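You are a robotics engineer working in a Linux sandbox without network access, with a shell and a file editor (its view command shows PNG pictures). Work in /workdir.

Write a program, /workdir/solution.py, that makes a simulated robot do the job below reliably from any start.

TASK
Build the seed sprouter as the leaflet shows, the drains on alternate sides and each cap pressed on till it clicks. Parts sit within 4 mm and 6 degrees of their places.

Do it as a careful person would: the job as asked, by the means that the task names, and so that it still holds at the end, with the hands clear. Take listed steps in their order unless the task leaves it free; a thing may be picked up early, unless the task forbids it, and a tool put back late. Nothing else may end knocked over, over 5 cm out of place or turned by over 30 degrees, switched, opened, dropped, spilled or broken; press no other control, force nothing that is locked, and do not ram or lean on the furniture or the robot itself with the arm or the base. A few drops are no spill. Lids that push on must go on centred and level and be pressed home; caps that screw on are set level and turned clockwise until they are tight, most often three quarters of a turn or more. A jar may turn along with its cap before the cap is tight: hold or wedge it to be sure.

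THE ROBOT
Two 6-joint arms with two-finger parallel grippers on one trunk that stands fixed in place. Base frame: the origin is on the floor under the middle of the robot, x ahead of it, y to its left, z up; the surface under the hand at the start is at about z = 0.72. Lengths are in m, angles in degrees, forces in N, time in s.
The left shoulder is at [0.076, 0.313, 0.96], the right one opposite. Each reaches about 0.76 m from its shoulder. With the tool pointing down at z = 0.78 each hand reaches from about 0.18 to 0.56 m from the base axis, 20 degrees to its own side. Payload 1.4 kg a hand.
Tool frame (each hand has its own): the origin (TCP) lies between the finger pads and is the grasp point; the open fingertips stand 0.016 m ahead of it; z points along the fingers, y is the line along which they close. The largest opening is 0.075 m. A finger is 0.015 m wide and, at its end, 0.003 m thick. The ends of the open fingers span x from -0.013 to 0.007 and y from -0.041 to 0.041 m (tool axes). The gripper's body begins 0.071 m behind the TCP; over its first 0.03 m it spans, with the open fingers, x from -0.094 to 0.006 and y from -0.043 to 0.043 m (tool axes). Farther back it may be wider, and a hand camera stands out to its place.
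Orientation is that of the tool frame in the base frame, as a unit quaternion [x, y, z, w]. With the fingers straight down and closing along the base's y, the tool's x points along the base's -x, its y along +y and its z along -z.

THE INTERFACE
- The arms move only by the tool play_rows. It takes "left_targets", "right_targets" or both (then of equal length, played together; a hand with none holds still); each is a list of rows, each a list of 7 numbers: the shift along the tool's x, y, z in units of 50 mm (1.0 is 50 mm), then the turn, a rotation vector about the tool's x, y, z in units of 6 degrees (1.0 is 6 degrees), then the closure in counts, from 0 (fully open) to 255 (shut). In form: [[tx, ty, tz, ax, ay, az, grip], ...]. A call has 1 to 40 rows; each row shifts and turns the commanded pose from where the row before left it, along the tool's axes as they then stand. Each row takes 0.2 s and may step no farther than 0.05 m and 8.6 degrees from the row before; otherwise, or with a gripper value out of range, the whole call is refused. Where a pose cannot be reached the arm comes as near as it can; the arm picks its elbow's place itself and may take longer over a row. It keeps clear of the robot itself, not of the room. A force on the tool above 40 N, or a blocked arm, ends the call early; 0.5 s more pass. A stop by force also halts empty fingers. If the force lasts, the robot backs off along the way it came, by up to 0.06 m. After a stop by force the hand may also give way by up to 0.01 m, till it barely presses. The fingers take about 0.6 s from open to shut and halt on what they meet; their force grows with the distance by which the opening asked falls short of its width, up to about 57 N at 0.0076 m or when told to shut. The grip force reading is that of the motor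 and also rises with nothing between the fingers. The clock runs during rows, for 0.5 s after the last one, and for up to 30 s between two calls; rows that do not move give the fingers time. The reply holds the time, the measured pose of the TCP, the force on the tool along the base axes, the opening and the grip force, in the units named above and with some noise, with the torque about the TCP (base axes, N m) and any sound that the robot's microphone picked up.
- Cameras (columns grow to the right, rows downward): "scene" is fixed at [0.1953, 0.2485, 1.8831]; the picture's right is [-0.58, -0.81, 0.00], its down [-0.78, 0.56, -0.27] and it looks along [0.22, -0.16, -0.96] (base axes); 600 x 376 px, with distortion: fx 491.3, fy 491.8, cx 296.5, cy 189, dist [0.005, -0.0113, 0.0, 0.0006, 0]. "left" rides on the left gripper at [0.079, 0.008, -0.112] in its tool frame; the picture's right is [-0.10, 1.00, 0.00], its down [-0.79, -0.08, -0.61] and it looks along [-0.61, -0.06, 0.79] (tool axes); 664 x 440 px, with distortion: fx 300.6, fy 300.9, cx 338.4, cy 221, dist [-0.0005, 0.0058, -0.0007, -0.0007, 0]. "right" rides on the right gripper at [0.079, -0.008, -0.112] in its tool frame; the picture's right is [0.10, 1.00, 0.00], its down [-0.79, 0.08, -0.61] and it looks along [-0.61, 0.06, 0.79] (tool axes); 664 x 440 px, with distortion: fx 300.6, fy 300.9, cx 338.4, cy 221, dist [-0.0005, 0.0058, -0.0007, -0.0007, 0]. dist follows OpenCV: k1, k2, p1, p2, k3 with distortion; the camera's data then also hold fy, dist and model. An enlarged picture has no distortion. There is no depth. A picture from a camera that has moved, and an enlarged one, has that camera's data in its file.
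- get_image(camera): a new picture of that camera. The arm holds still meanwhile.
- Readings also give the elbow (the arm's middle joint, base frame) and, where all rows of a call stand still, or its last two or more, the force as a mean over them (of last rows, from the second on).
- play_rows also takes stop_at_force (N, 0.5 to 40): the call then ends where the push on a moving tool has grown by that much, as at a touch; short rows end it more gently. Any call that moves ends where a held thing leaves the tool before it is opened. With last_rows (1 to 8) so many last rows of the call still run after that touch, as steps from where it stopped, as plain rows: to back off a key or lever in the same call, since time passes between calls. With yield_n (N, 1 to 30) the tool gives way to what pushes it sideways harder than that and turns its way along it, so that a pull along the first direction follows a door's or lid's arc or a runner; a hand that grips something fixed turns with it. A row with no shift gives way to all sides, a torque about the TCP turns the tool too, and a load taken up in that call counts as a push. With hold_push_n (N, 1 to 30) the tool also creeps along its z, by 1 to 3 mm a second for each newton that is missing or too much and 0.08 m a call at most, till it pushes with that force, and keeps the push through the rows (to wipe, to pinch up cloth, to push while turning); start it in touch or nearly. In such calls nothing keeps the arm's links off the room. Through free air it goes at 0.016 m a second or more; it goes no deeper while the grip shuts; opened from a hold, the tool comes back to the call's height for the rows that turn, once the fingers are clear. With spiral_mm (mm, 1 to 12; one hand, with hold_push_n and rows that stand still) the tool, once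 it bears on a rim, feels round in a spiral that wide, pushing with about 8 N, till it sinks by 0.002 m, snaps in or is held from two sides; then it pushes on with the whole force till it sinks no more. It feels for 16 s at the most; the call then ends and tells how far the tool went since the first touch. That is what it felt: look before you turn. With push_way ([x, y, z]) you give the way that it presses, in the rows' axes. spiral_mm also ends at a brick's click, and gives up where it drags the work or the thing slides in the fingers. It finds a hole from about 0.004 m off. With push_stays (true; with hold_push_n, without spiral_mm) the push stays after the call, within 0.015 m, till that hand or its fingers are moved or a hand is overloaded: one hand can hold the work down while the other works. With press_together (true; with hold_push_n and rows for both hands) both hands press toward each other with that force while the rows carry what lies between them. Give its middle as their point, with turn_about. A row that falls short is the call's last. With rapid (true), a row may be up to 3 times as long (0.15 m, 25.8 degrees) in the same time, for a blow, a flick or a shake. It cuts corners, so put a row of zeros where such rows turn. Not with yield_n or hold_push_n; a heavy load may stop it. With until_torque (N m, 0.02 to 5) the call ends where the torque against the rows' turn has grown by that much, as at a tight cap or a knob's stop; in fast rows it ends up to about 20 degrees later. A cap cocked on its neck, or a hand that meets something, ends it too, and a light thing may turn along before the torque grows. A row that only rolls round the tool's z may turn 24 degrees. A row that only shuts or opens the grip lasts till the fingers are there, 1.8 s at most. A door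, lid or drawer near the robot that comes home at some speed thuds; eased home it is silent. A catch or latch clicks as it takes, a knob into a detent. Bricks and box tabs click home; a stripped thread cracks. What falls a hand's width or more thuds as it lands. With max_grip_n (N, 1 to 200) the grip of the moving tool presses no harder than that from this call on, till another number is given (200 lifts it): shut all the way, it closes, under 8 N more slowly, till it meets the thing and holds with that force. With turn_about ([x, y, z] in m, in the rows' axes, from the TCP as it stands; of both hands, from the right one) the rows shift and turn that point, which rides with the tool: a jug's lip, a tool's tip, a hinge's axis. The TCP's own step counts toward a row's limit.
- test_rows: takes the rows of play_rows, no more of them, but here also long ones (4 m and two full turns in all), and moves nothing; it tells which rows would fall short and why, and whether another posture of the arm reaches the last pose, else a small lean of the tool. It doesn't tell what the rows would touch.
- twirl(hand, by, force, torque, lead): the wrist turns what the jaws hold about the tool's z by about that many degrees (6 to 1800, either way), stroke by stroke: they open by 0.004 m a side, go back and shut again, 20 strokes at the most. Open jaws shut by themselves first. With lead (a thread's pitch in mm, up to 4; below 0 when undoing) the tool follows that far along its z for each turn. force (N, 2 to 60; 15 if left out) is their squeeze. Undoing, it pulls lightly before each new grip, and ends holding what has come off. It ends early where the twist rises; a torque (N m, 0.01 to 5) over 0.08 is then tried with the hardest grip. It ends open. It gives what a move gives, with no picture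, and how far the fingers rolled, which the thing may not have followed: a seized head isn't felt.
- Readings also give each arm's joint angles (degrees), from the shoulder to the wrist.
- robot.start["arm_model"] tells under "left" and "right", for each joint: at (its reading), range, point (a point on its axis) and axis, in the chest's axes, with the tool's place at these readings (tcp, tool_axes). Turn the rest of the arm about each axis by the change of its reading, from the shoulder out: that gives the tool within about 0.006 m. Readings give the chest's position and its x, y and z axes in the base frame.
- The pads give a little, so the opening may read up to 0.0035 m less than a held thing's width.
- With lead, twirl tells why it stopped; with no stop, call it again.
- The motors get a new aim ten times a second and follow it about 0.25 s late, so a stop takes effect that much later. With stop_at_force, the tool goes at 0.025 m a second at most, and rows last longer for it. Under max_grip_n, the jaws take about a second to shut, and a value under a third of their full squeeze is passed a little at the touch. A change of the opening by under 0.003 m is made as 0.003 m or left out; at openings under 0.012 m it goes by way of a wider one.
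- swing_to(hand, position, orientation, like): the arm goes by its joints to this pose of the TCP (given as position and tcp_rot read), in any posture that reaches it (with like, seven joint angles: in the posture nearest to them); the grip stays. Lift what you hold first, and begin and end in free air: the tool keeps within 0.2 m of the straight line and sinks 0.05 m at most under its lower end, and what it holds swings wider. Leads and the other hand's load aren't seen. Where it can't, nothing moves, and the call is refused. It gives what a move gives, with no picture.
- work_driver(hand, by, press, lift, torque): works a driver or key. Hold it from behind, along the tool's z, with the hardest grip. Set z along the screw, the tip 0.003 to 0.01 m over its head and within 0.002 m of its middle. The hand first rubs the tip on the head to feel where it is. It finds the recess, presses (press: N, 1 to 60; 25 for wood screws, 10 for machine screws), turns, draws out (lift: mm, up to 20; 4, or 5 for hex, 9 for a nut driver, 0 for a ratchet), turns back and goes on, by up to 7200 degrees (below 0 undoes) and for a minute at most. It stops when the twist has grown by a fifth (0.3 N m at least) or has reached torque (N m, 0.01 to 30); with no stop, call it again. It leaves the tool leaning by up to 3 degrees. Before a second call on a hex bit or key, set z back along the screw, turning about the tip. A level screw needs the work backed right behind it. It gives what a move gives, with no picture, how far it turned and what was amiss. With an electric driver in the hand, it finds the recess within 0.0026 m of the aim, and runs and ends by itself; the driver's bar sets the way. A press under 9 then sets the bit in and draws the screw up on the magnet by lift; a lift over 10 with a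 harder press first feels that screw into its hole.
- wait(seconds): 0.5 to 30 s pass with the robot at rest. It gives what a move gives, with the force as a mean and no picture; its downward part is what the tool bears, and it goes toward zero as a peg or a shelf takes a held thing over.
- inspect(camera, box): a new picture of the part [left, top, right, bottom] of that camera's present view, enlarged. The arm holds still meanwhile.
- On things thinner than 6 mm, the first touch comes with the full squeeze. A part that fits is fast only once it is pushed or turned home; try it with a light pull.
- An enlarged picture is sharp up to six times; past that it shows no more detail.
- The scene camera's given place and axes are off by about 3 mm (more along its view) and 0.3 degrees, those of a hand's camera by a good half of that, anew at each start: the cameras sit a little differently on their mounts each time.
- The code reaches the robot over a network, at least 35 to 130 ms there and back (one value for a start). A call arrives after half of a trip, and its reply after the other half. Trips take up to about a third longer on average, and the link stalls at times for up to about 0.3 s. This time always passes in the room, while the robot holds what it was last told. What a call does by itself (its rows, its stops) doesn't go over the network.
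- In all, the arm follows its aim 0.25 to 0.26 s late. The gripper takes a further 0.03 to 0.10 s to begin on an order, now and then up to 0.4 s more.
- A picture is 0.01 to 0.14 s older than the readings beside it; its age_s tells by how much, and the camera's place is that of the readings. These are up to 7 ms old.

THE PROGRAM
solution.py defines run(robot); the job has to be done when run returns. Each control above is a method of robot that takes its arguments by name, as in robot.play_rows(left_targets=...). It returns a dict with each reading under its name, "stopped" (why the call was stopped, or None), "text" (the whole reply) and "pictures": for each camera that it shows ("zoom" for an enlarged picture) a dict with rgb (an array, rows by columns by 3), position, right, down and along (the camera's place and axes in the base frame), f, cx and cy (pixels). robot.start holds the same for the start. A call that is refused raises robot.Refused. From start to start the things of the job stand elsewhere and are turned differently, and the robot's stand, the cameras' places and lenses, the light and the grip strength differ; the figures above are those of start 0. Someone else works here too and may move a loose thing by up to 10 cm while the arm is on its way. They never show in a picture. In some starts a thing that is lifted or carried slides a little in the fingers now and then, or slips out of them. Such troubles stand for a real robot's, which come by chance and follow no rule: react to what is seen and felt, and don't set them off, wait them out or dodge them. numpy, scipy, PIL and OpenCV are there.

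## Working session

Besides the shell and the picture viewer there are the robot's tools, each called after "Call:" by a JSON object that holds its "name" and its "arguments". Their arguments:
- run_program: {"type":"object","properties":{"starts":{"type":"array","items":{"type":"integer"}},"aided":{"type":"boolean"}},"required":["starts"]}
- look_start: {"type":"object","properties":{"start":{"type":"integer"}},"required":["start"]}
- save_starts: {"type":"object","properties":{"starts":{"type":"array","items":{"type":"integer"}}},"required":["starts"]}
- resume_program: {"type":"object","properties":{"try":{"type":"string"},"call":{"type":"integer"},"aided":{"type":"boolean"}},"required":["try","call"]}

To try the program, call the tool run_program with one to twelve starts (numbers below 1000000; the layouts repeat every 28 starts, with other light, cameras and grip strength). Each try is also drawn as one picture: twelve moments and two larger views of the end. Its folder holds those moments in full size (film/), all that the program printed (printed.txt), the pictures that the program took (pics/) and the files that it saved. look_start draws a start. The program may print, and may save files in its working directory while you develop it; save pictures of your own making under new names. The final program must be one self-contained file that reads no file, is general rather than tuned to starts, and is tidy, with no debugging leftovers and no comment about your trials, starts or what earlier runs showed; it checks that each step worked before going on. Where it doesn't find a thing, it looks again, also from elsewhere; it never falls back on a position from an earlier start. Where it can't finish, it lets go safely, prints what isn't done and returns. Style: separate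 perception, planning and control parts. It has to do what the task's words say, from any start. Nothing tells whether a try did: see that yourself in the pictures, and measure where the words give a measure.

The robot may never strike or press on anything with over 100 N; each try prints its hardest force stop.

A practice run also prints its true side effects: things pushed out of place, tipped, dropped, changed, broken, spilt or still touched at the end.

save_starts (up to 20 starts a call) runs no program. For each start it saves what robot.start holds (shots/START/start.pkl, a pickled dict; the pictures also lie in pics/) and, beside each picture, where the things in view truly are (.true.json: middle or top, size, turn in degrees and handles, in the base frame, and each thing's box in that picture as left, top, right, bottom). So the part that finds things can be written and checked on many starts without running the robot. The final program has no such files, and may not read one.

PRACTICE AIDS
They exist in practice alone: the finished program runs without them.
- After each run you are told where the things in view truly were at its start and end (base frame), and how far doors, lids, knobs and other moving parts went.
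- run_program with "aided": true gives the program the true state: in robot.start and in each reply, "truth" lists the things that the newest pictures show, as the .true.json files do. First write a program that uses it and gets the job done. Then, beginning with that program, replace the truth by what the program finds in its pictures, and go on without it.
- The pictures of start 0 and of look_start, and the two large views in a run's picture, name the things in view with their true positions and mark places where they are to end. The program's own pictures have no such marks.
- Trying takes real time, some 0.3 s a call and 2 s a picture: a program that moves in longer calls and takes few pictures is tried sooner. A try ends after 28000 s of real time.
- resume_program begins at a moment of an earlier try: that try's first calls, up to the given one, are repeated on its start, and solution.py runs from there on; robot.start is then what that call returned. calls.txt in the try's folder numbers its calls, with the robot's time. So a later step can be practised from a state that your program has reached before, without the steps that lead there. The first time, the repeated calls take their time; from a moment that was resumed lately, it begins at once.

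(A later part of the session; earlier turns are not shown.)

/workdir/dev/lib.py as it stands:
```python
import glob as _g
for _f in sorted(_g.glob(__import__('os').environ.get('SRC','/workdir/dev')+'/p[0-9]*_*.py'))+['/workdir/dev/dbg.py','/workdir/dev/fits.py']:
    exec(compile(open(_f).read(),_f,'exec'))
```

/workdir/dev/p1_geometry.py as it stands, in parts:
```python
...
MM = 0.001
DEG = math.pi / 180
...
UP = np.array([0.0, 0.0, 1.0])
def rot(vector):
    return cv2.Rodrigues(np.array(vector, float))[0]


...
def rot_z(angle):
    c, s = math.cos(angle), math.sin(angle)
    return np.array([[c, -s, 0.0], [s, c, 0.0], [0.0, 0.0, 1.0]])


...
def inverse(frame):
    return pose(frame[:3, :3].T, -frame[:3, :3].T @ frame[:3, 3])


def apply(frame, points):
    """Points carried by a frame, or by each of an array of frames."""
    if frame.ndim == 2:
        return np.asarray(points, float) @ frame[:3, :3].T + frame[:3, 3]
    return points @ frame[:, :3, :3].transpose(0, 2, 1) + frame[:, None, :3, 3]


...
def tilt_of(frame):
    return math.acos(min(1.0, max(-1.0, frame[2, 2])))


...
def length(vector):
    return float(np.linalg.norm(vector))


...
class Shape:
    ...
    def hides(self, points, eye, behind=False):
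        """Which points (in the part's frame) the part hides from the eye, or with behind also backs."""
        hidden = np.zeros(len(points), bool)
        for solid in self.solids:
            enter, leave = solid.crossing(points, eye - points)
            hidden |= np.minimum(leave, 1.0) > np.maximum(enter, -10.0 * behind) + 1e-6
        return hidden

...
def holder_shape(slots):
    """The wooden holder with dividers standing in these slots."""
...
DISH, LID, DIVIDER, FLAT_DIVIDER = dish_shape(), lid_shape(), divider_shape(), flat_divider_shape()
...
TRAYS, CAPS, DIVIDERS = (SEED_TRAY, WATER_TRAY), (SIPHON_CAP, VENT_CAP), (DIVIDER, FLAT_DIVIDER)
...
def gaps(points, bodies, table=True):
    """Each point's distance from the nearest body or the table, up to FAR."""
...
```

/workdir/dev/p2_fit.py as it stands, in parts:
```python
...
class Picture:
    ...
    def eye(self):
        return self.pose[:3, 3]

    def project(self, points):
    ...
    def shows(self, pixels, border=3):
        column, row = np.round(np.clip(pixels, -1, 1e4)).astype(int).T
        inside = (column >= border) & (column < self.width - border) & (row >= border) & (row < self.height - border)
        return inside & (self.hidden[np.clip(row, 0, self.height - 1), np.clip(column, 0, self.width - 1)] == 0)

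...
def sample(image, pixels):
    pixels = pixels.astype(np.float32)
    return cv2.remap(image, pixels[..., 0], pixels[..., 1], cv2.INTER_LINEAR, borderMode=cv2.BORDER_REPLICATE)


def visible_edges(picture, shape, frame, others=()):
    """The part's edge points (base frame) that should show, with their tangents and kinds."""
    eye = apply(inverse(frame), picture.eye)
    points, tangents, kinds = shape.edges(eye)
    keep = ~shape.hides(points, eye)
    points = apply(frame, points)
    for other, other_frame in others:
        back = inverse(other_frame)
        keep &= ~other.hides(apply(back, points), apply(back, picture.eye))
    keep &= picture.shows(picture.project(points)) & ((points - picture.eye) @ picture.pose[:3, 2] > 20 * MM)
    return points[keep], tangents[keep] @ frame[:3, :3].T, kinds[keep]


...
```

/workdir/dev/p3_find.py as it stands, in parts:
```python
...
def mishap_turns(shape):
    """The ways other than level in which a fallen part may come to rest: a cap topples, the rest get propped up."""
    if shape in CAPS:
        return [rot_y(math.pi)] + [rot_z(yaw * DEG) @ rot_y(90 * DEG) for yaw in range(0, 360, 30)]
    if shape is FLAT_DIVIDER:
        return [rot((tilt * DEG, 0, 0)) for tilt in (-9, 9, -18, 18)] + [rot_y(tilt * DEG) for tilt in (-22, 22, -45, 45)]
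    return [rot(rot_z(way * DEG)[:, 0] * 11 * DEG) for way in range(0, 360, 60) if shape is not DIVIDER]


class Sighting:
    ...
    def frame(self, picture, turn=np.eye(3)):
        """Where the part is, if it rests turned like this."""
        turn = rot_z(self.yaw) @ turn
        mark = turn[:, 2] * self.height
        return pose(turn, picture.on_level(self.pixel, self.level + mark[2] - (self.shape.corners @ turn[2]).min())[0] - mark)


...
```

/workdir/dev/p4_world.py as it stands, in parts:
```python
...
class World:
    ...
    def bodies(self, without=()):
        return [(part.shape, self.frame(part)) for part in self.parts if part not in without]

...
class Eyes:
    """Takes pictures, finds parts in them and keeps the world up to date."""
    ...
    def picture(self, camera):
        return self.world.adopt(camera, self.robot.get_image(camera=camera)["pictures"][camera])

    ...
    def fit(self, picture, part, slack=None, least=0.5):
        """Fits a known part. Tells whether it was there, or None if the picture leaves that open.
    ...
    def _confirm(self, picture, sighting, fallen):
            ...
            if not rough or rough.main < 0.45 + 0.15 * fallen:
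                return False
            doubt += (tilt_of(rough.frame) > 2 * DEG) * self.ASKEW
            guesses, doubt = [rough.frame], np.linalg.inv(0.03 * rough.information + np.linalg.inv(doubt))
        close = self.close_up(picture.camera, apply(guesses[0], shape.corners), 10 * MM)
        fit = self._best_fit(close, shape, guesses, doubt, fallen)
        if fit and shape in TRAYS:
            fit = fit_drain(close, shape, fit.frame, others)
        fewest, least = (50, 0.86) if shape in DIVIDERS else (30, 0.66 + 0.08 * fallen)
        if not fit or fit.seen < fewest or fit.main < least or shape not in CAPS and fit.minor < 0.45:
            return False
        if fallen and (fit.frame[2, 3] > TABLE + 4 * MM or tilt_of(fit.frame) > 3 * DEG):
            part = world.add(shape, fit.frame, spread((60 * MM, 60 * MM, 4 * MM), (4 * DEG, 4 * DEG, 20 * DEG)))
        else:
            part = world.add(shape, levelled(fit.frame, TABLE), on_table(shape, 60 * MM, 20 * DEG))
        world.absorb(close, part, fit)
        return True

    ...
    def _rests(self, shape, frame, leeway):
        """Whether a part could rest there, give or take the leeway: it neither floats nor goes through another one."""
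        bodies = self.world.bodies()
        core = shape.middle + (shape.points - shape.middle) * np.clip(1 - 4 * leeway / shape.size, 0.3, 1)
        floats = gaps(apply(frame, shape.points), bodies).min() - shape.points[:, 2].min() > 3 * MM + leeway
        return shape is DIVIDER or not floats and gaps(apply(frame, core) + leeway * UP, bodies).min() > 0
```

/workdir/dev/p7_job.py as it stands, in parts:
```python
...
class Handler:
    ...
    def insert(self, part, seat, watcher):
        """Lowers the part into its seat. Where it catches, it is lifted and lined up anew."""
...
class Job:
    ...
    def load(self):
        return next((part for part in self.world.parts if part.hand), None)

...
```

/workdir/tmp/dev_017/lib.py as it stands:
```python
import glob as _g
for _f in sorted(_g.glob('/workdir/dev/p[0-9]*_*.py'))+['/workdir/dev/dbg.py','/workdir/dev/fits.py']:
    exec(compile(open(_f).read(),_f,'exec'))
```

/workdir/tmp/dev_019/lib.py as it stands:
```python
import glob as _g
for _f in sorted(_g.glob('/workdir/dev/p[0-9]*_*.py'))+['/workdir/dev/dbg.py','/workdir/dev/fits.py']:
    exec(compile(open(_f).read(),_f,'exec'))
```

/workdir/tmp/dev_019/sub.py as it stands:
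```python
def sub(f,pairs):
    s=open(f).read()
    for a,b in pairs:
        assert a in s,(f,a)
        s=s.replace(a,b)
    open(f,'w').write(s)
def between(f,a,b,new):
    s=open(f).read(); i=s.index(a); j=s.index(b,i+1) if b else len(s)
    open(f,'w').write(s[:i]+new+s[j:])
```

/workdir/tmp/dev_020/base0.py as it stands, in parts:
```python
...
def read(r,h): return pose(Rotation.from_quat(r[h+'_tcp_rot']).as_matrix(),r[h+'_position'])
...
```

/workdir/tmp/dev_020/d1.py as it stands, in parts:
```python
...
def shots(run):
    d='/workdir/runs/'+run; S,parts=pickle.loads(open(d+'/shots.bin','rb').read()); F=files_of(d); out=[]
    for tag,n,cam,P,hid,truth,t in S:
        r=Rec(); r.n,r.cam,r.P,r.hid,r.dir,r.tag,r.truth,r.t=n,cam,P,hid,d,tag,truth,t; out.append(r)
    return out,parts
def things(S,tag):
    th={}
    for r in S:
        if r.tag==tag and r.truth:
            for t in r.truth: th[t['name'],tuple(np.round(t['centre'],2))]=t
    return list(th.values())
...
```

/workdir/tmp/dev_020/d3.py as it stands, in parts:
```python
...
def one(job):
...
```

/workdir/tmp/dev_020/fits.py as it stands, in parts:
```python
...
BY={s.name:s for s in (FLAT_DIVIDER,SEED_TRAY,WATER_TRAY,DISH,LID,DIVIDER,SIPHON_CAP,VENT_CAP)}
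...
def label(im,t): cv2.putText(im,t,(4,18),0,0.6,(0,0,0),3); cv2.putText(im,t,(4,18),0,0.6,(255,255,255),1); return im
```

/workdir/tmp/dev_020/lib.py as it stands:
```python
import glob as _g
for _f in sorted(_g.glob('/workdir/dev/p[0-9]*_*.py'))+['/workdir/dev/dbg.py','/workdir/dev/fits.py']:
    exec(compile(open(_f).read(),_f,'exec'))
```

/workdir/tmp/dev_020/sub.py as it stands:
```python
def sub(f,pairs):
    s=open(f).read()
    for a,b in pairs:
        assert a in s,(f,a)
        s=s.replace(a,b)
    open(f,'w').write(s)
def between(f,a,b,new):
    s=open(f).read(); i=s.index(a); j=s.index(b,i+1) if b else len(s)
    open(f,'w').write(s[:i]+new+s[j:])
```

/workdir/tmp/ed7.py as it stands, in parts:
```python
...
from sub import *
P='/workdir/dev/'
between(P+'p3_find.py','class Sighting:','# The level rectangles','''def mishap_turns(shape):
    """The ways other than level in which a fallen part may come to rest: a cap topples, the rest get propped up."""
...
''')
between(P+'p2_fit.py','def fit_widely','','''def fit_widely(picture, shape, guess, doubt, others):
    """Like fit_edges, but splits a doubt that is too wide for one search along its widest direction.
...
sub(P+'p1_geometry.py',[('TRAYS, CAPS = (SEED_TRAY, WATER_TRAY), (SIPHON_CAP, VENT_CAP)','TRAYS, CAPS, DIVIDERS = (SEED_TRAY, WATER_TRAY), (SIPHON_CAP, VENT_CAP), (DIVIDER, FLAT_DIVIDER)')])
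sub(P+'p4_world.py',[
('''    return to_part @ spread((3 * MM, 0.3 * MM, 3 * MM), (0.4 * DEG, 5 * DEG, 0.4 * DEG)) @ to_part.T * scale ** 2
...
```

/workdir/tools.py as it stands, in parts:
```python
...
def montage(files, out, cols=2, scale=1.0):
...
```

```bash
cd /workdir/dev && cat > d6.py <<'E'
# collect all flat-divider rough candidates with truth label -> tmp/cands.pkl
import d3,sys
from d3 import *
C=[]
def job(s):
    S,parts=shots('019_start%d'%s); T=things(S,'small'); TT=[t for t in T if t['name']=='white tray divider' and t['tilt']>45]; out=[]
    bf=Eyes._best_fit; state={}
    def _best(self,p,sh,g,d,f):
        r=bf(self,p,sh,g,d,f)
        if r and sh is FLAT_DIVIDER and p is not self.pic:
            m=apply(r.frame,sh.middle); e=min([length(np.array(t['centre'])-m) for t in TT]+[1]); 
            ang=min([length(np.cross(np.array(t['centre'])-m,(m-p.eye)/length(m-p.eye))) for t in TT]+[1])
            q=copy.copy(p); q.tones=None
            out.append((s,e,ang,q,r,[(o.name,getattr(o,'slots',None),F) for o,F in self.world.bodies()]))
            return None
        return r
    Eyes._best_fit=_best
    d3.one((s,'small','divider')); Eyes._best_fit=bf
    return out
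if __name__=='__main__':
    cv2.setNumThreads(1)
    with mp.Pool(2) as p: C=sum(p.map(job,[0,2,6,7,9,11],1),[])
    pickle.dump(C,open('/workdir/tmp/cands.pkl','wb')); print(len(C))
E
time OMP_NUM_THREADS=1 python3 d6.py; cat > d7.py <<'E'
from lib import *
C=pickle.load(open('/workdir/tmp/cands.pkl','rb'))
def crop(p,F):
    g=apply(F,np.stack(np.meshgrid(np.arange(-80,80,.5)*MM,np.arange(-28,28,.5)*MM,[3*MM]),-1)[:,:,0][...,[1,0,2]])
    im=sample(p.rgb[:,:,::-1].copy(),p.project(g)).astype(float); lo,hi=np.percentile(im,(15,99.5)); return np.clip((im-lo)/(hi-lo)*200+40,0,255).astype(np.uint8)
C.sort(key=lambda c:(c[2]>0.008,-c[4].main))
ims=[label(crop(p,r.frame),'%d s%d %s e%.0f n%d %.2f %.2f t%.0f'%(k,s,p.camera[0],e/MM,r.seen,r.main,r.minor,tilt_of(r.frame)/DEG)) for k,(s,e,a,p,r,o) in enumerate(C[:72])]
montage(ims,'/workdir/tmp/a.png',6)
E
rm -f ../tmp/a.png; python3 d7.py
```

```text
159
real	2m36.101s
user	5m0.712s
sys	0m3.659s
```

View /workdir/tmp/a.png

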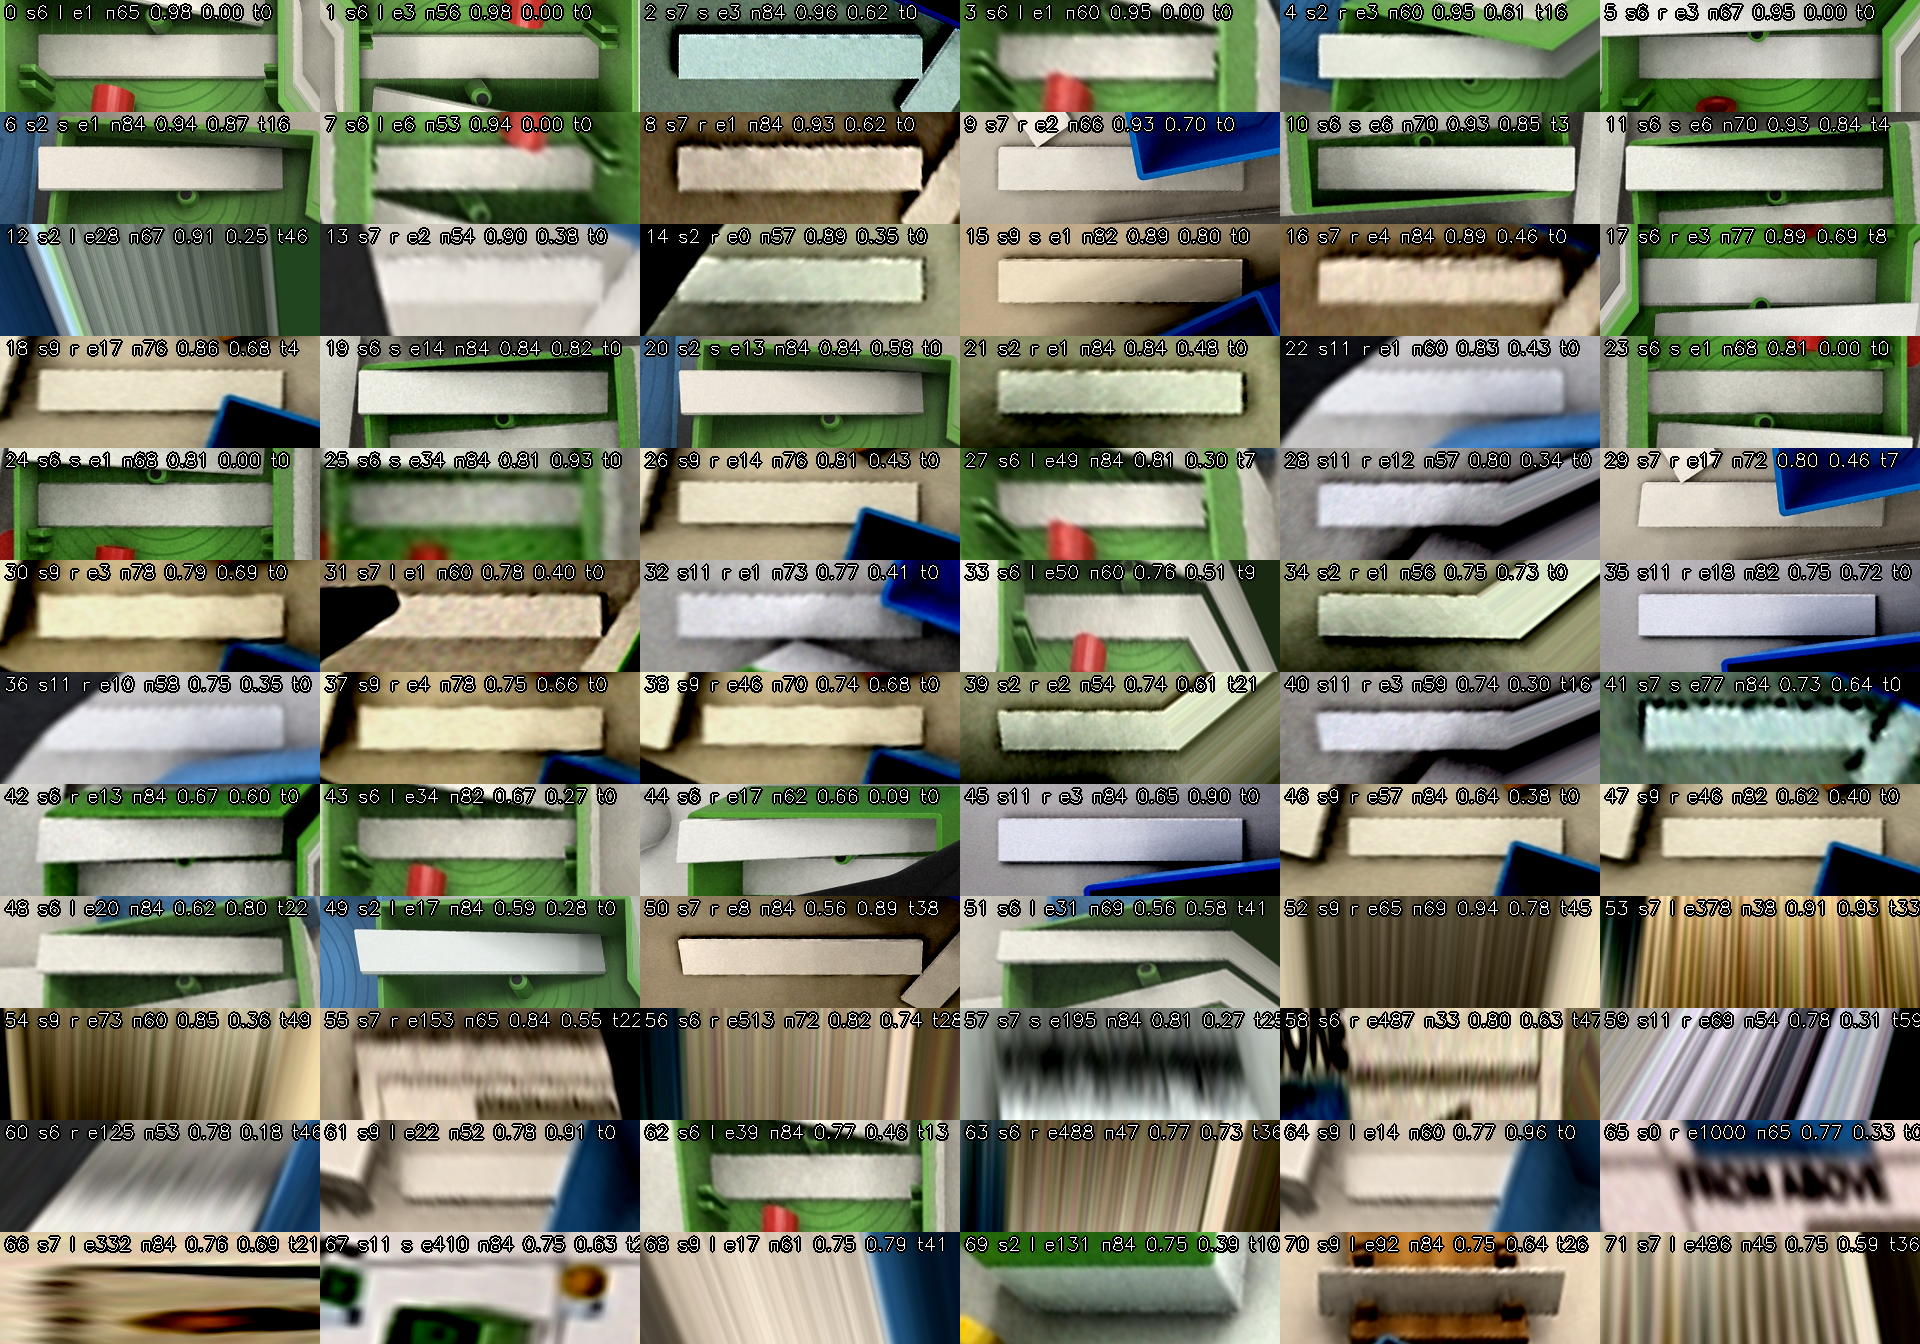

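```bash
cd /workdir/dev && cat > d8.py <<'E'
from lib import *
C=pickle.load(open('/workdir/tmp/cands.pkl','rb'))
C.sort(key=lambda c:(c[2]>0.008,-c[4].main))
def sides(picture,frame,others):
    out=[]
    for way,half,run in (((1,0,0),11,(0,54,0)),((-1,0,0),11,(0,54,0)),((0,1,0),61,(7,0,0)),((0,-1,0),61,(7,0,0))):
        edge=np.array(way)*half+np.linspace(-1,1,12)[:,None]*run
        points=apply(frame,np.vstack([edge+depth*np.array(way)+z*UP for depth,z in ((-3,3),(3,3),(3,0))])*MM)
        pixels=picture.project(points); shown=picture.shows(pixels)
        for shape,other in others: shown&=~shape.hides(apply(inverse(other),points+MM*UP),apply(inverse(other),picture.eye))
        white=sample(picture.tones,pixels[None])[0].min(1).reshape(3,-1); shown=shown.reshape(3,-1).all(0)
        d=(white[0]-white[1:].min(0))[shown]
        out.append(np.percentile(d,30) if shown.sum()>3 else np.nan)
    return out
for k,(s,e,a,p,r,o) in enumerate(C):
    p.tones=cv2.GaussianBlur(np.sqrt(p.rgb.astype(np.float32)/255),(0,0),0.6)
    o=[(holder_shape(sl) if sl is not None else BY[n],F) for n,sl,F in o]
    v=np.array(sides(p,r.frame,o))*1000; w=p.eye-r.frame[:3,3]; face=w@r.frame[:3,2]/length(w)
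    if a<0.008 or (face>0.4 and np.nanmin(v)>-3): print(k,'T' if a<0.008 else 'F','e%.0f'%(e/MM),'%.2f'%r.main,'face %.2f'%face,np.round(v))
E
python3 d8.py 2>/dev/null | paste - - | column -t -s$'\t'
```

```text
bash: column: command not found
```

```bash
cd /workdir/dev && python3 d8.py 2>/dev/null | paste - - 
```

```text
0 T e1 0.98 face 0.88 [310. 408.  nan  nan]	1 T e3 0.98 face 0.88 [398. 325.  nan  nan]
2 T e3 0.96 face 0.54 [ 52. 168. 177. 142.]	3 T e1 0.95 face 0.70 [334. 433.  nan  nan]
4 T e3 0.95 face 0.97 [424. 590.  nan 501.]	5 T e3 0.95 face 0.88 [nan nan nan nan]
6 T e1 0.94 face 0.99 [472. 494. 260. 443.]	7 T e6 0.94 face 0.70 [412. 345.  nan  nan]
8 T e1 0.93 face 0.76 [ 76. 113. 155. 105.]	9 T e2 0.93 face 0.84 [95. 71. 79. 94.]
10 T e6 0.93 face 0.96 [421. 427.  nan 302.]	11 T e6 0.93 face 0.95 [428. 420. 303.  nan]
12 T e28 0.91 face 0.01 [-12. -20.  nan 340.]	13 T e2 0.90 face 0.68 [ 61.  86. 121.  nan]
14 T e0 0.89 face 0.79 [107.  92.  97.  nan]	15 T e1 0.89 face 0.67 [ 99.  72. 193.  68.]
16 T e4 0.89 face 0.69 [ 60.  93. 110.  85.]	17 T e3 0.89 face 0.83 [-141.  354.   nan   nan]
18 T e17 0.86 face 0.78 [ 95. 102. 132. 206.]	19 T e14 0.84 face 0.97 [409. 312. 301. 113.]
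20 T e13 0.84 face 0.97 [499. 384. 259. 500.]	21 T e1 0.84 face 0.79 [111.  85. 107.  71.]
22 T e1 0.83 face 0.85 [ 88.  70. 106.  nan]	23 T e1 0.81 face 0.97 [353. 299.  nan  nan]
24 T e1 0.81 face 0.97 [299. 353.  nan  nan]	25 T e34 0.81 face 0.97 [ 230.  231. -155.   65.]
26 T e14 0.81 face 0.79 [117. 105.  57. 205.]	27 T e49 0.81 face 0.61 [ 320.  399. -211.  273.]
28 T e12 0.80 face 0.77 [118.  96.  nan  79.]	29 T e17 0.80 face 0.77 [99. 85. 79. 76.]
30 T e3 0.79 face 0.83 [122.  92. 118. 211.]	31 T e1 0.78 face 0.75 [ 88. 101. 178.  nan]
32 T e1 0.77 face 0.88 [111.  71. 175.  78.]	33 T e50 0.76 face 0.68 [ 258.  464.   nan -379.]
34 T e1 0.75 face 0.93 [128.  80.  nan  79.]	35 T e18 0.75 face 0.84 [  79.   49. -124.   63.]
36 T e10 0.75 face 0.85 [ 98.  65. 104.  nan]	37 T e4 0.75 face 0.83 [121.  90. 103. 214.]
38 T e46 0.74 face 0.82 [ 39.  92. 102.  nan]	39 T e2 0.74 face 0.97 [106.  29.  nan  89.]
40 T e3 0.74 face 0.87 [121.   6.  nan  76.]	41 T e77 0.73 face 0.53 [ 46.  73. -27.  -5.]
42 T e13 0.67 face 0.90 [-39.  nan 343.  69.]	43 T e34 0.67 face 0.88 [278. 438.  77. 260.]
44 T e17 0.66 face 0.74 [293. 263.  50.  93.]	45 T e3 0.65 face 0.84 [ 96.  47. 106.  63.]
46 T e57 0.64 face 0.78 [-100.   99.  122. -183.]	47 T e46 0.62 face 0.78 [-48.  95. 123.  34.]
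48 T e20 0.62 face 0.94 [631. 122. 360. 100.]	49 T e17 0.59 face 0.83 [523. 471. 304. 419.]
50 T e8 0.56 face 0.99 [  61. -104.  123.   78.]	51 T e31 0.56 face 0.93 [-110.  502.   nan  101.]
61 F e22 0.78 face 0.53 [199.  64.  nan  nan]	64 F e14 0.77 face 0.53 [226.  63.  nan  nan]
77 F e1000 0.73 face 0.94 [122. 263.  11.  -2.]	81 F e21 0.72 face 0.52 [193.  60.  nan  40.]
91 F e504 0.67 face 0.53 [ 94. 108.  94.   1.]	96 F e70 0.65 face 0.63 [13.  2. nan 89.]
97 F e22 0.65 face 0.62 [ 72. 104.  10.  82.]	104 F e31 0.63 face 0.71 [280. 394.  nan   7.]
107 F e338 0.63 face 0.61 [-1. 95. 58. 23.]	109 F e159 0.62 face 0.46 [  3.  94.  83. 366.]
111 F e442 0.62 face 0.52 [47. 62. 45. -0.]	114 F e401 0.61 face 0.54 [307.  -3. 157.  -1.]
115 F e426 0.61 face 0.80 [ 99.   3. 144.  nan]	124 F e467 0.59 face 0.50 [ 88. 132.  60.   0.]
125 F e360 0.59 face 0.87 [ 66.   8. 110.  -2.]	132 F e551 0.58 face 0.46 [35. 65. 73.  2.]
134 F e416 0.57 face 0.47 [ 53. 224.   9.   1.]	143 F e325 0.53 face 0.87 [ 53.   2. 143.   3.]
144 F e509 0.52 face 0.53 [ 38.  76. 138.  -0.]	150 F e1000 0.50 face 0.45 [ 36. 177.  34.  -0.]
151 F e1000 0.50 face 0.47 [13. 72. 89.  0.]	154 F e1000 0.47 face 0.48 [ 68.  12. 108.  -0.]
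```

```bash
cd /workdir && cat > tmp/ed8.py <<'E'
import sys; sys.path.insert(0,'/workdir/dev')
from sub import *
P='/workdir/dev/'
s=open(P+'p3_find.py').read()
s+='''

def stands_out(picture, frame, others):
    """Whether a flat divider at this frame faces the camera and is whiter than what lies round it, on each side that shows."""
    steps, sight = [], picture.eye - frame[:3, 3]
    for way, run in ((1, 0, 0), (0, 54, 0)), ((-1, 0, 0), (0, 54, 0)), ((0, 1, 0), (7, 0, 0)), ((0, -1, 0), (7, 0, 0)):
        edge = way * FLAT_DIVIDER.size / 2 + np.linspace(-MM, MM, 12)[:, None] * run
        points = apply(frame, np.vstack([edge + (out * np.array(way) + z * UP) * MM for out, z in ((-3, 3), (3, 3), (3, 0))]))
        pixels = picture.project(points)
        shown = (picture.shows(pixels) & ~hidden_by(others, points + 3 * MM * UP, picture.eye)).reshape(3, -1).all(0)
        white = sample(picture.tones, pixels[None])[0].min(1).reshape(3, -1)
        steps.append(np.percentile((white[0] - white[1:].min(0))[shown], 30) if shown.sum() > 3 else None)
    return sight @ frame[:3, 2] > 0.4 * length(sight) and None not in steps[:2] and all(step is None or step > 0.03 for step in steps)


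def convincing(picture, shape, fit, others, fallen):
    """Whether a fit in an enlarged picture shows that the part is there."""
    if shape is FLAT_DIVIDER:
        return fit.seen >= 50 and fit.main > 0.62 and stands_out(picture, fit.frame, others)
    return fit.seen >= 30 and fit.main > 0.66 + 0.08 * fallen and (shape in CAPS or fit.minor > 0.45)
'''
open(P+'p3_find.py','w').write(s)
sub(P+'p3_find.py',[('''    return [rot(rot_z(way * DEG)[:, 0] * 11 * DEG) for way in range(0, 360, 60) if shape is not DIVIDER]''',
'''    return [rot(rot_z(way * DEG)[:, 1] * 11 * DEG) for way in range(0, 360, 180 if shape is DIVIDER else 60)]''')])
sub(P+'p2_fit.py',[('''def visible_edges(''','''def hidden_by(bodies, points, eye):
    """Which of the points these bodies hide from the eye."""
    hidden = np.zeros(len(points), bool)
    for shape, frame in bodies:
        back = inverse(frame)
        hidden |= shape.hides(apply(back, points), apply(back, eye))
    return hidden


def visible_edges('''),
('''    for other, other_frame in others:
        back = inverse(other_frame)
        keep &= ~other.hides(apply(back, points), apply(back, picture.eye))
''','''    keep &= ~hidden_by(others, points, picture.eye)
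''')])
sub(P+'p4_world.py',[('''        fewest, least = (50, 0.86) if shape in DIVIDERS else (30, 0.66 + 0.08 * fallen)
        if not fit or fit.seen < fewest or fit.main < least or shape not in CAPS and fit.minor < 0.45:
''','''        if not fit or not convincing(close, shape, fit, others, fallen):
''')])
E
python3 tmp/ed8.py; cd dev; time OMP_NUM_THREADS=1 python3 d3.py small divider 0 2 6 7 9 11
```

```text
0 small divider truth ['#1 z19 t0', '#3 z19 t9', '#5 z19 t11']
   172 s di#1(z19 t0):[-9 -1 -1] t20 5s
   187 l di#5(z19 t11):[-2 -1 -4] t27 4s
   203 l di#1(z19 t0):[-3  0  0] t2 di#3(z19 t9):[-1  2  1] t13 6s
   210 r di#1(z19 t0):[-5  1  1] t1 di#5(z19 t11):[-6 -2  2] t10 5s
   221 r di#3(z19 t9):[-2  4 -1] t10 4s
2 small divider truth ['#1 z19 t0', '#3 z69 t92', '#5 z1 t90']
   201 s di#1(z19 t0):[1 1 0] t1 fa#3(z69 t92):[0 0 0] t84 fa#3(z69 t92):FALSE[-3  3 17] t88 5s
   233 l di#1(z19 t0):[ 2 -1 -2] t3 4s
   240 r di#1(z19 t0):[ 0  0 -2] t0 fa#5(z1 t90):[-1  0  0] t90 fa#5(z1 t90):FALSE[-10   0  11] t93 7s
   244 r fa#5(z1 t90):[0 0 0] t90 fa#5(z1 t90):FALSE[-6  1 14] t117 fa#3(z69 t92):[ 2  1 -3] t94 5s
   249 r di#1(z19 t0):[0 2 0] t1 4s
   254 r fa#5(z1 t90):[0 0 0] t90 6s
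6 small divider truth ['#1 z19 t0', '#3 z68 t89', '#5 z51 t90']
   187 s di#1(z19 t0):[6 4 0] t1 fa#5(z51 t90):[ 0  1 -1] t91 fa#3(z68 t89):[ 0  1 -6] t88 fa#3(z68 t89):FALSE[-2  0 14] t91 4s
   201 l fa#5(z51 t90):[6 0 0] t90 6s
   217 l fa#5(z51 t90):[ 2  1 -1] t90 fa#3(z68 t89):FALSE[-4  8 16] t69 fa#5(z51 t90):FALSE[-14  13  27] t90 5s
   226 r di#1(z19 t0):[ 0  1 -1] t1 fa#3(z68 t89):FALSE[-4 -6 15] t90 4s
7 small divider truth ['#1 z1 t90', '#3 z1 t90', '#5 z19 t0']
   200 s di#5(z19 t0):[-2 -1  0] t0 fa#1(z1 t90):[-2 -1  1] t90 4s
   232 l fa#1(z1 t90):[-1  0  0] t90 5s
   241 r di#5(z19 t0):[-3 -1 -1] t0 fa#1(z1 t90):[-4 -2  0] t90 5s
   244 r fa#3(z1 t90):[-1 -1  0] t90 fa#3(z1 t90):FALSE[-6 -7 12] t85 5s
   252 r fa#1(z1 t90):[-1  0  0] t90 4s
   255 r fa#1(z1 t90):[-2 -1  0] t90 4s
9 small divider truth ['#1 z19 t12', '#3 z1 t90', '#5 z1 t90']
   197 s fa#3(z1 t90):[ 1 -1  0] t90 3s
   210 l di#1(z19 t12):[ 3 -5 -5] t20 fa#5(z1 t90):FALSE[14  0  0] t90 6s
   224 l di#1(z19 t12):[ 0 -2  0] t2 8s
   231 r fa#5(z1 t90):FALSE[-9  4 14] t87 6s
   244 r di#1(z19 t12):[ 4 -6 -2] t19 fa#5(z1 t90):[ 2 -1  0] t90 fa#5(z1 t90):[-4  0 11] t110 fa#5(z1 t90):FALSE[-19   2  41] t90 5s
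11 small divider truth ['#1 z1 t90', '#3 z1 t90', '#5 z19 t0']
   189 s di#5(z19 t0):[-2  0  0] t1 4s
   205 l di#5(z19 t0):[-2  0 -1] t2 3s
   230 r fa#1(z1 t90):[-3  0  1] t90 3s
   234 r fa#3(z1 t90):[-1  0  0] t90 4s
   238 r fa#3(z1 t90):FALSE[-4 -7  9] t88 8s
   241 r di#5(z19 t0):[-3 -1  0] t0 fa#1(z1 t90):[-1  0  0] t90 4s
real	2m38.662s
user	5m10.481s
sys	0m1.188s
```

```bash
cd /workdir && cat > tmp/ed9.py <<'E'
import sys; sys.path.insert(0,'/workdir/dev')
from sub import *
P='/workdir/dev/'
between(P+'p4_world.py','    def _rests','','''    def _rests(self, shape, frame, leeway):
        """Whether a part could rest there, give or take the leeway: something bears it, and it goes through nothing."""
        if shape is DIVIDER:
            return tilt_of(frame) < 16 * DEG
        bodies = self.world.bodies()
        heights = np.linspace(leeway + 2 * MM, -leeway - 2 * MM - shape.points[:, 2].min(), 8)
        touches = gaps(apply(frame, shape.points) + heights[:, None, None] * UP, bodies) < 1.5 * MM
        core = shape.middle + (shape.points - shape.middle) * np.clip(1 - 4 * leeway / shape.size, 0.3, 1)
        return (touches.any(0) & ~touches[0]).any() and gaps(apply(frame, core) + leeway * UP, bodies).min() > 0
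''')
E
python3 tmp/ed9.py; cd dev; time OMP_NUM_THREADS=1 python3 d3.py small divider 0 2 6 7 9 11; OMP_NUM_THREADS=1 python3 d3.py small "siphon cap" 0 2 6 7 9 11
```

```text
0 small divider truth ['#1 z19 t0', '#3 z19 t9', '#5 z19 t11']
   203 l di#1(z19 t0):[-3  0  0] t2 di#3(z19 t9):[-1  2  1] t13 14s
   210 r di#1(z19 t0):[-5  1  1] t1 di#5(z19 t11):[-6 -2  2] t10 8s
   221 r di#3(z19 t9):[-2  4 -1] t10 4s
2 small divider truth ['#1 z19 t0', '#3 z69 t92', '#5 z1 t90']
   201 s di#1(z19 t0):[1 1 0] t1 fa#3(z69 t92):[0 0 0] t84 fa#3(z69 t92):FALSE[-3  5 23] t86 4s
   233 l di#1(z19 t0):[ 2 -1 -2] t3 10s
   240 r di#1(z19 t0):[ 0  0 -2] t0 fa#5(z1 t90):[-1  0  0] t90 fa#5(z1 t90):FALSE[-10   0  11] t93 15s
   244 r fa#5(z1 t90):[0 0 0] t90 fa#5(z1 t90):FALSE[-6  1 14] t117 fa#3(z69 t92):[ 2  1 -3] t94 9s
   249 r di#1(z19 t0):[0 2 0] t1 6s
   254 r fa#5(z1 t90):[0 0 0] t90 7s
6 small divider truth ['#1 z19 t0', '#3 z68 t89', '#5 z51 t90']
   187 s di#1(z19 t0):[6 4 0] t1 fa#5(z51 t90):[ 0  1 -1] t91 fa#3(z68 t89):[ 0  1 -6] t88 fa#3(z68 t89):FALSE[-2  0 14] t91 4s
   201 l fa#5(z51 t90):[6 0 0] t90 6s
   217 l fa#5(z51 t90):[ 2  1 -1] t90 fa#3(z68 t89):FALSE[-4  8 16] t69 fa#5(z51 t90):FALSE[-14  13  27] t90 5s
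   226 r di#1(z19 t0):[ 0  1 -1] t1 fa#3(z68 t89):FALSE[-4 -6 15] t90 10s
7 small divider truth ['#1 z1 t90', '#3 z1 t90', '#5 z19 t0']
   200 s di#5(z19 t0):[-2 -1  0] t0 fa#1(z1 t90):[-2 -1  1] t90 5s
   232 l fa#1(z1 t90):[-1  0  0] t90 6s
   241 r di#5(z19 t0):[-3 -1 -1] t0 fa#1(z1 t90):[-4 -2  0] t90 5s
   244 r fa#3(z1 t90):[-1 -1  0] t90 fa#3(z1 t90):FALSE[-6 -7 12] t85 5s
   252 r fa#1(z1 t90):[-1  0  0] t90 6s
   255 r fa#1(z1 t90):[-2 -1  0] t90 4s
9 small divider truth ['#1 z19 t12', '#3 z1 t90', '#5 z1 t90']
   197 s fa#3(z1 t90):[ 1 -1  0] t90 4s
   210 l fa#5(z1 t90):FALSE[14  0  0] t90 fa#5(z1 t90):FALSE[ 8 21 15] t93 6s
   224 l di#1(z19 t12):[ 0 -2  0] t2 16s
   231 r fa#5(z1 t90):[-5  2  8] t75 10s
   244 r fa#5(z1 t90):[ 2 -1  0] t90 fa#5(z1 t90):[-4  0 11] t110 6s
11 small divider truth ['#1 z1 t90', '#3 z1 t90', '#5 z19 t0']
   189 s di#5(z19 t0):[-2  0  0] t1 5s
   205 l di#5(z19 t0):[-2  0 -1] t2 3s
   230 r fa#1(z1 t90):[-3  0  1] t90 4s
   234 r fa#3(z1 t90):[-1  0  0] t90 10s
   241 r di#5(z19 t0):[-3 -1  0] t0 fa#1(z1 t90):[-1  0  0] t90 fa#1(z1 t90):FALSE[-6 -5 18] t80 5s
0 small siphon cap truth ['#8 z10 t0', '#9 z10 t0', '#10 z10 t0', '#17 z10 t0']
   172 s si#9(z10 t0):[-2  0  0] t0 si#8(z10 t0):[-1  0  0] t0 1s
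   183 l si#8(z10 t0):[-1  0  0] t0 si#9(z10 t0):[-2 -1  0] t0 1s
   187 l si#8(z10 t0):[-1  0  0] t0 2s
   193 l si#9(z10 t0):[-1 -1  0] t0 si#17(z10 t0):[1 0 0] t0 1s
   197 l si#9(z10 t0):[-2  0  0] t0 0s
   203 l si#9(z10 t0):[-2  0  0] t0 1s
2 small siphon cap truth ['#8 z10 t0', '#9 z10 t0', '#10 z10 t0', '#11 z10 t0']
   213 l si#9(z10 t0):[0 0 0] t0 si#8(z10 t0):[0 0 0] t0 si#11(z10 t0):[0 0 0] t0 3s
   218 l si#8(z10 t0):[-1  1  0] t0 3s
   220 l si#10(z10 t0):[0 0 0] t0 si#11(z10 t0):[0 0 0] t0 si#8(z10 t0):[0 0 0] t0 3s
   225 l si#10(z10 t0):[-1  1  0] t0 si#8(z10 t0):[-1  0  0] t0 si#11(z10 t0):[0 1 0] t0 2s
   233 l si#11(z10 t0):[0 1 0] t0 1s
   244 r si#11(z10 t0):[1 1 0] t0 si#9(z10 t0):[0 2 0] t0 si#8(z10 t0):[1 2 0] t0 3s
   249 r si#11(z10 t0):[1 4 0] t0 1s
   254 r si#9(z10 t0):[0 1 0] t0 si#11(z10 t0):[-1  0  0] t0 si#8(z10 t0):[0 1 0] t0 3s
6 small siphon cap truth ['#8 z10 t180', '#9 z10 t0', '#10 z59 t90', '#11 z10 t0']
   187 s si#11(z10 t0):[-1  2  0] t0 si#8(z10 t180):[ 0  1 -1] t179 1s
   205 l si#11(z10 t0):[0 0 0] t0 1s
   209 l si#10(z59 t90):[ 0  0 -1] t90 1s
   217 l si#10(z59 t90):[0 1 0] t90 1s
   230 r si#10(z59 t90):[0 2 0] t90 si#11(z10 t0):[ 0  3 -2] t89 2s
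7 small siphon cap truth ['#8 z60 t0', '#9 z60 t0', '#10 z10 t0', '#16 z60 t0']
   213 l si#10(z10 t0):[-1 -1  0] t0 1s
   218 l si#10(z10 t0):[-1 -2  0] t0 2s
   223 l si#10(z10 t0):[-2 -1  0] t0 si#8(z60 t0):[ 0 -2 -4] t180 2s
   244 r si#9(z60 t0):[ 0  1 -1] t1 si#8(z60 t0):[-1 -2  2] t0 2s
9 small siphon cap truth ['#8 z60 t0', '#9 z10 t0', '#10 z10 t0', '#11 z10 t0']
   197 s si#10(z10 t0):[ 0 -1  0] t0 1s
   205 l si#11(z10 t0):[ 1 -1  0] t0 si#9(z10 t0):[-1  0  0] t0 1s
   210 l si#11(z10 t0):[ 1 -1  0] t0 si#8(z60 t0):[ 1 -2 -1] t2 2s
   213 l si#11(z10 t0):[ 1 -1  0] t0 2s
   219 l si#8(z60 t0):[0 1 3] t1 si#10(z10 t0):[ 0 -1  0] t0 1s
   224 l si#9(z10 t0):[ 0 -1  0] t0 si#8(z60 t0):[0 0 1] t0 si#10(z10 t0):[-1 -1  0] t0 2s
   231 r si#8(z60 t0):[ 1  0 -2] t0 2s
   235 r si#8(z60 t0):[ 0 -1  2] t0 si#10(z10 t0):[ 0 -1  0] t0 3s
   240 r si#10(z10 t0):[1 1 0] t0 1s
11 small siphon cap truth ['#8 z10 t0', '#9 z10 t0', '#10 z10 t0', '#11 z60 t0']
   189 s si#8(z10 t0):[-1  0  0] t0 si#9(z10 t0):[-1  0  0] t0 si#11(z60 t0):[-1  0  0] t1 3s
   201 l si#11(z60 t0):[-2  1  1] t0 3s
   208 l si#9(z10 t0):[0 0 0] t0 si#10(z10 t0):[0 0 0] t0 si#8(z10 t0):[ 0 -1  0] t0 3s
   210 l si#9(z10 t0):[0 0 0] t0 si#10(z10 t0):[1 1 0] t0 si#8(z10 t0):[1 0 0] t0 2s
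   215 l si#9(z10 t0):[-1  0  0] t0 si#11(z60 t0):[-2  1  2] t0 si#10(z10 t0):[-1 -1  0] t0 3s
   223 l si#10(z10 t0):[ 0 -1  0] t0 si#11(z60 t0):[-1  0  2] t0 si#8(z10 t0):[ 1 -1  0] t0 2s
   234 r si#11(z60 t0):[-1  0  1] t1 4s
   241 r si#11(z60 t0):[-2 -1  2] t90 si#8(z10 t0):[-3 -4 -1] t89 si#8(z10 t0):FALSE[-16 -12  10] t90 3s
real	4m21.900s
user	8m5.120s
sys	0m1.398s
```

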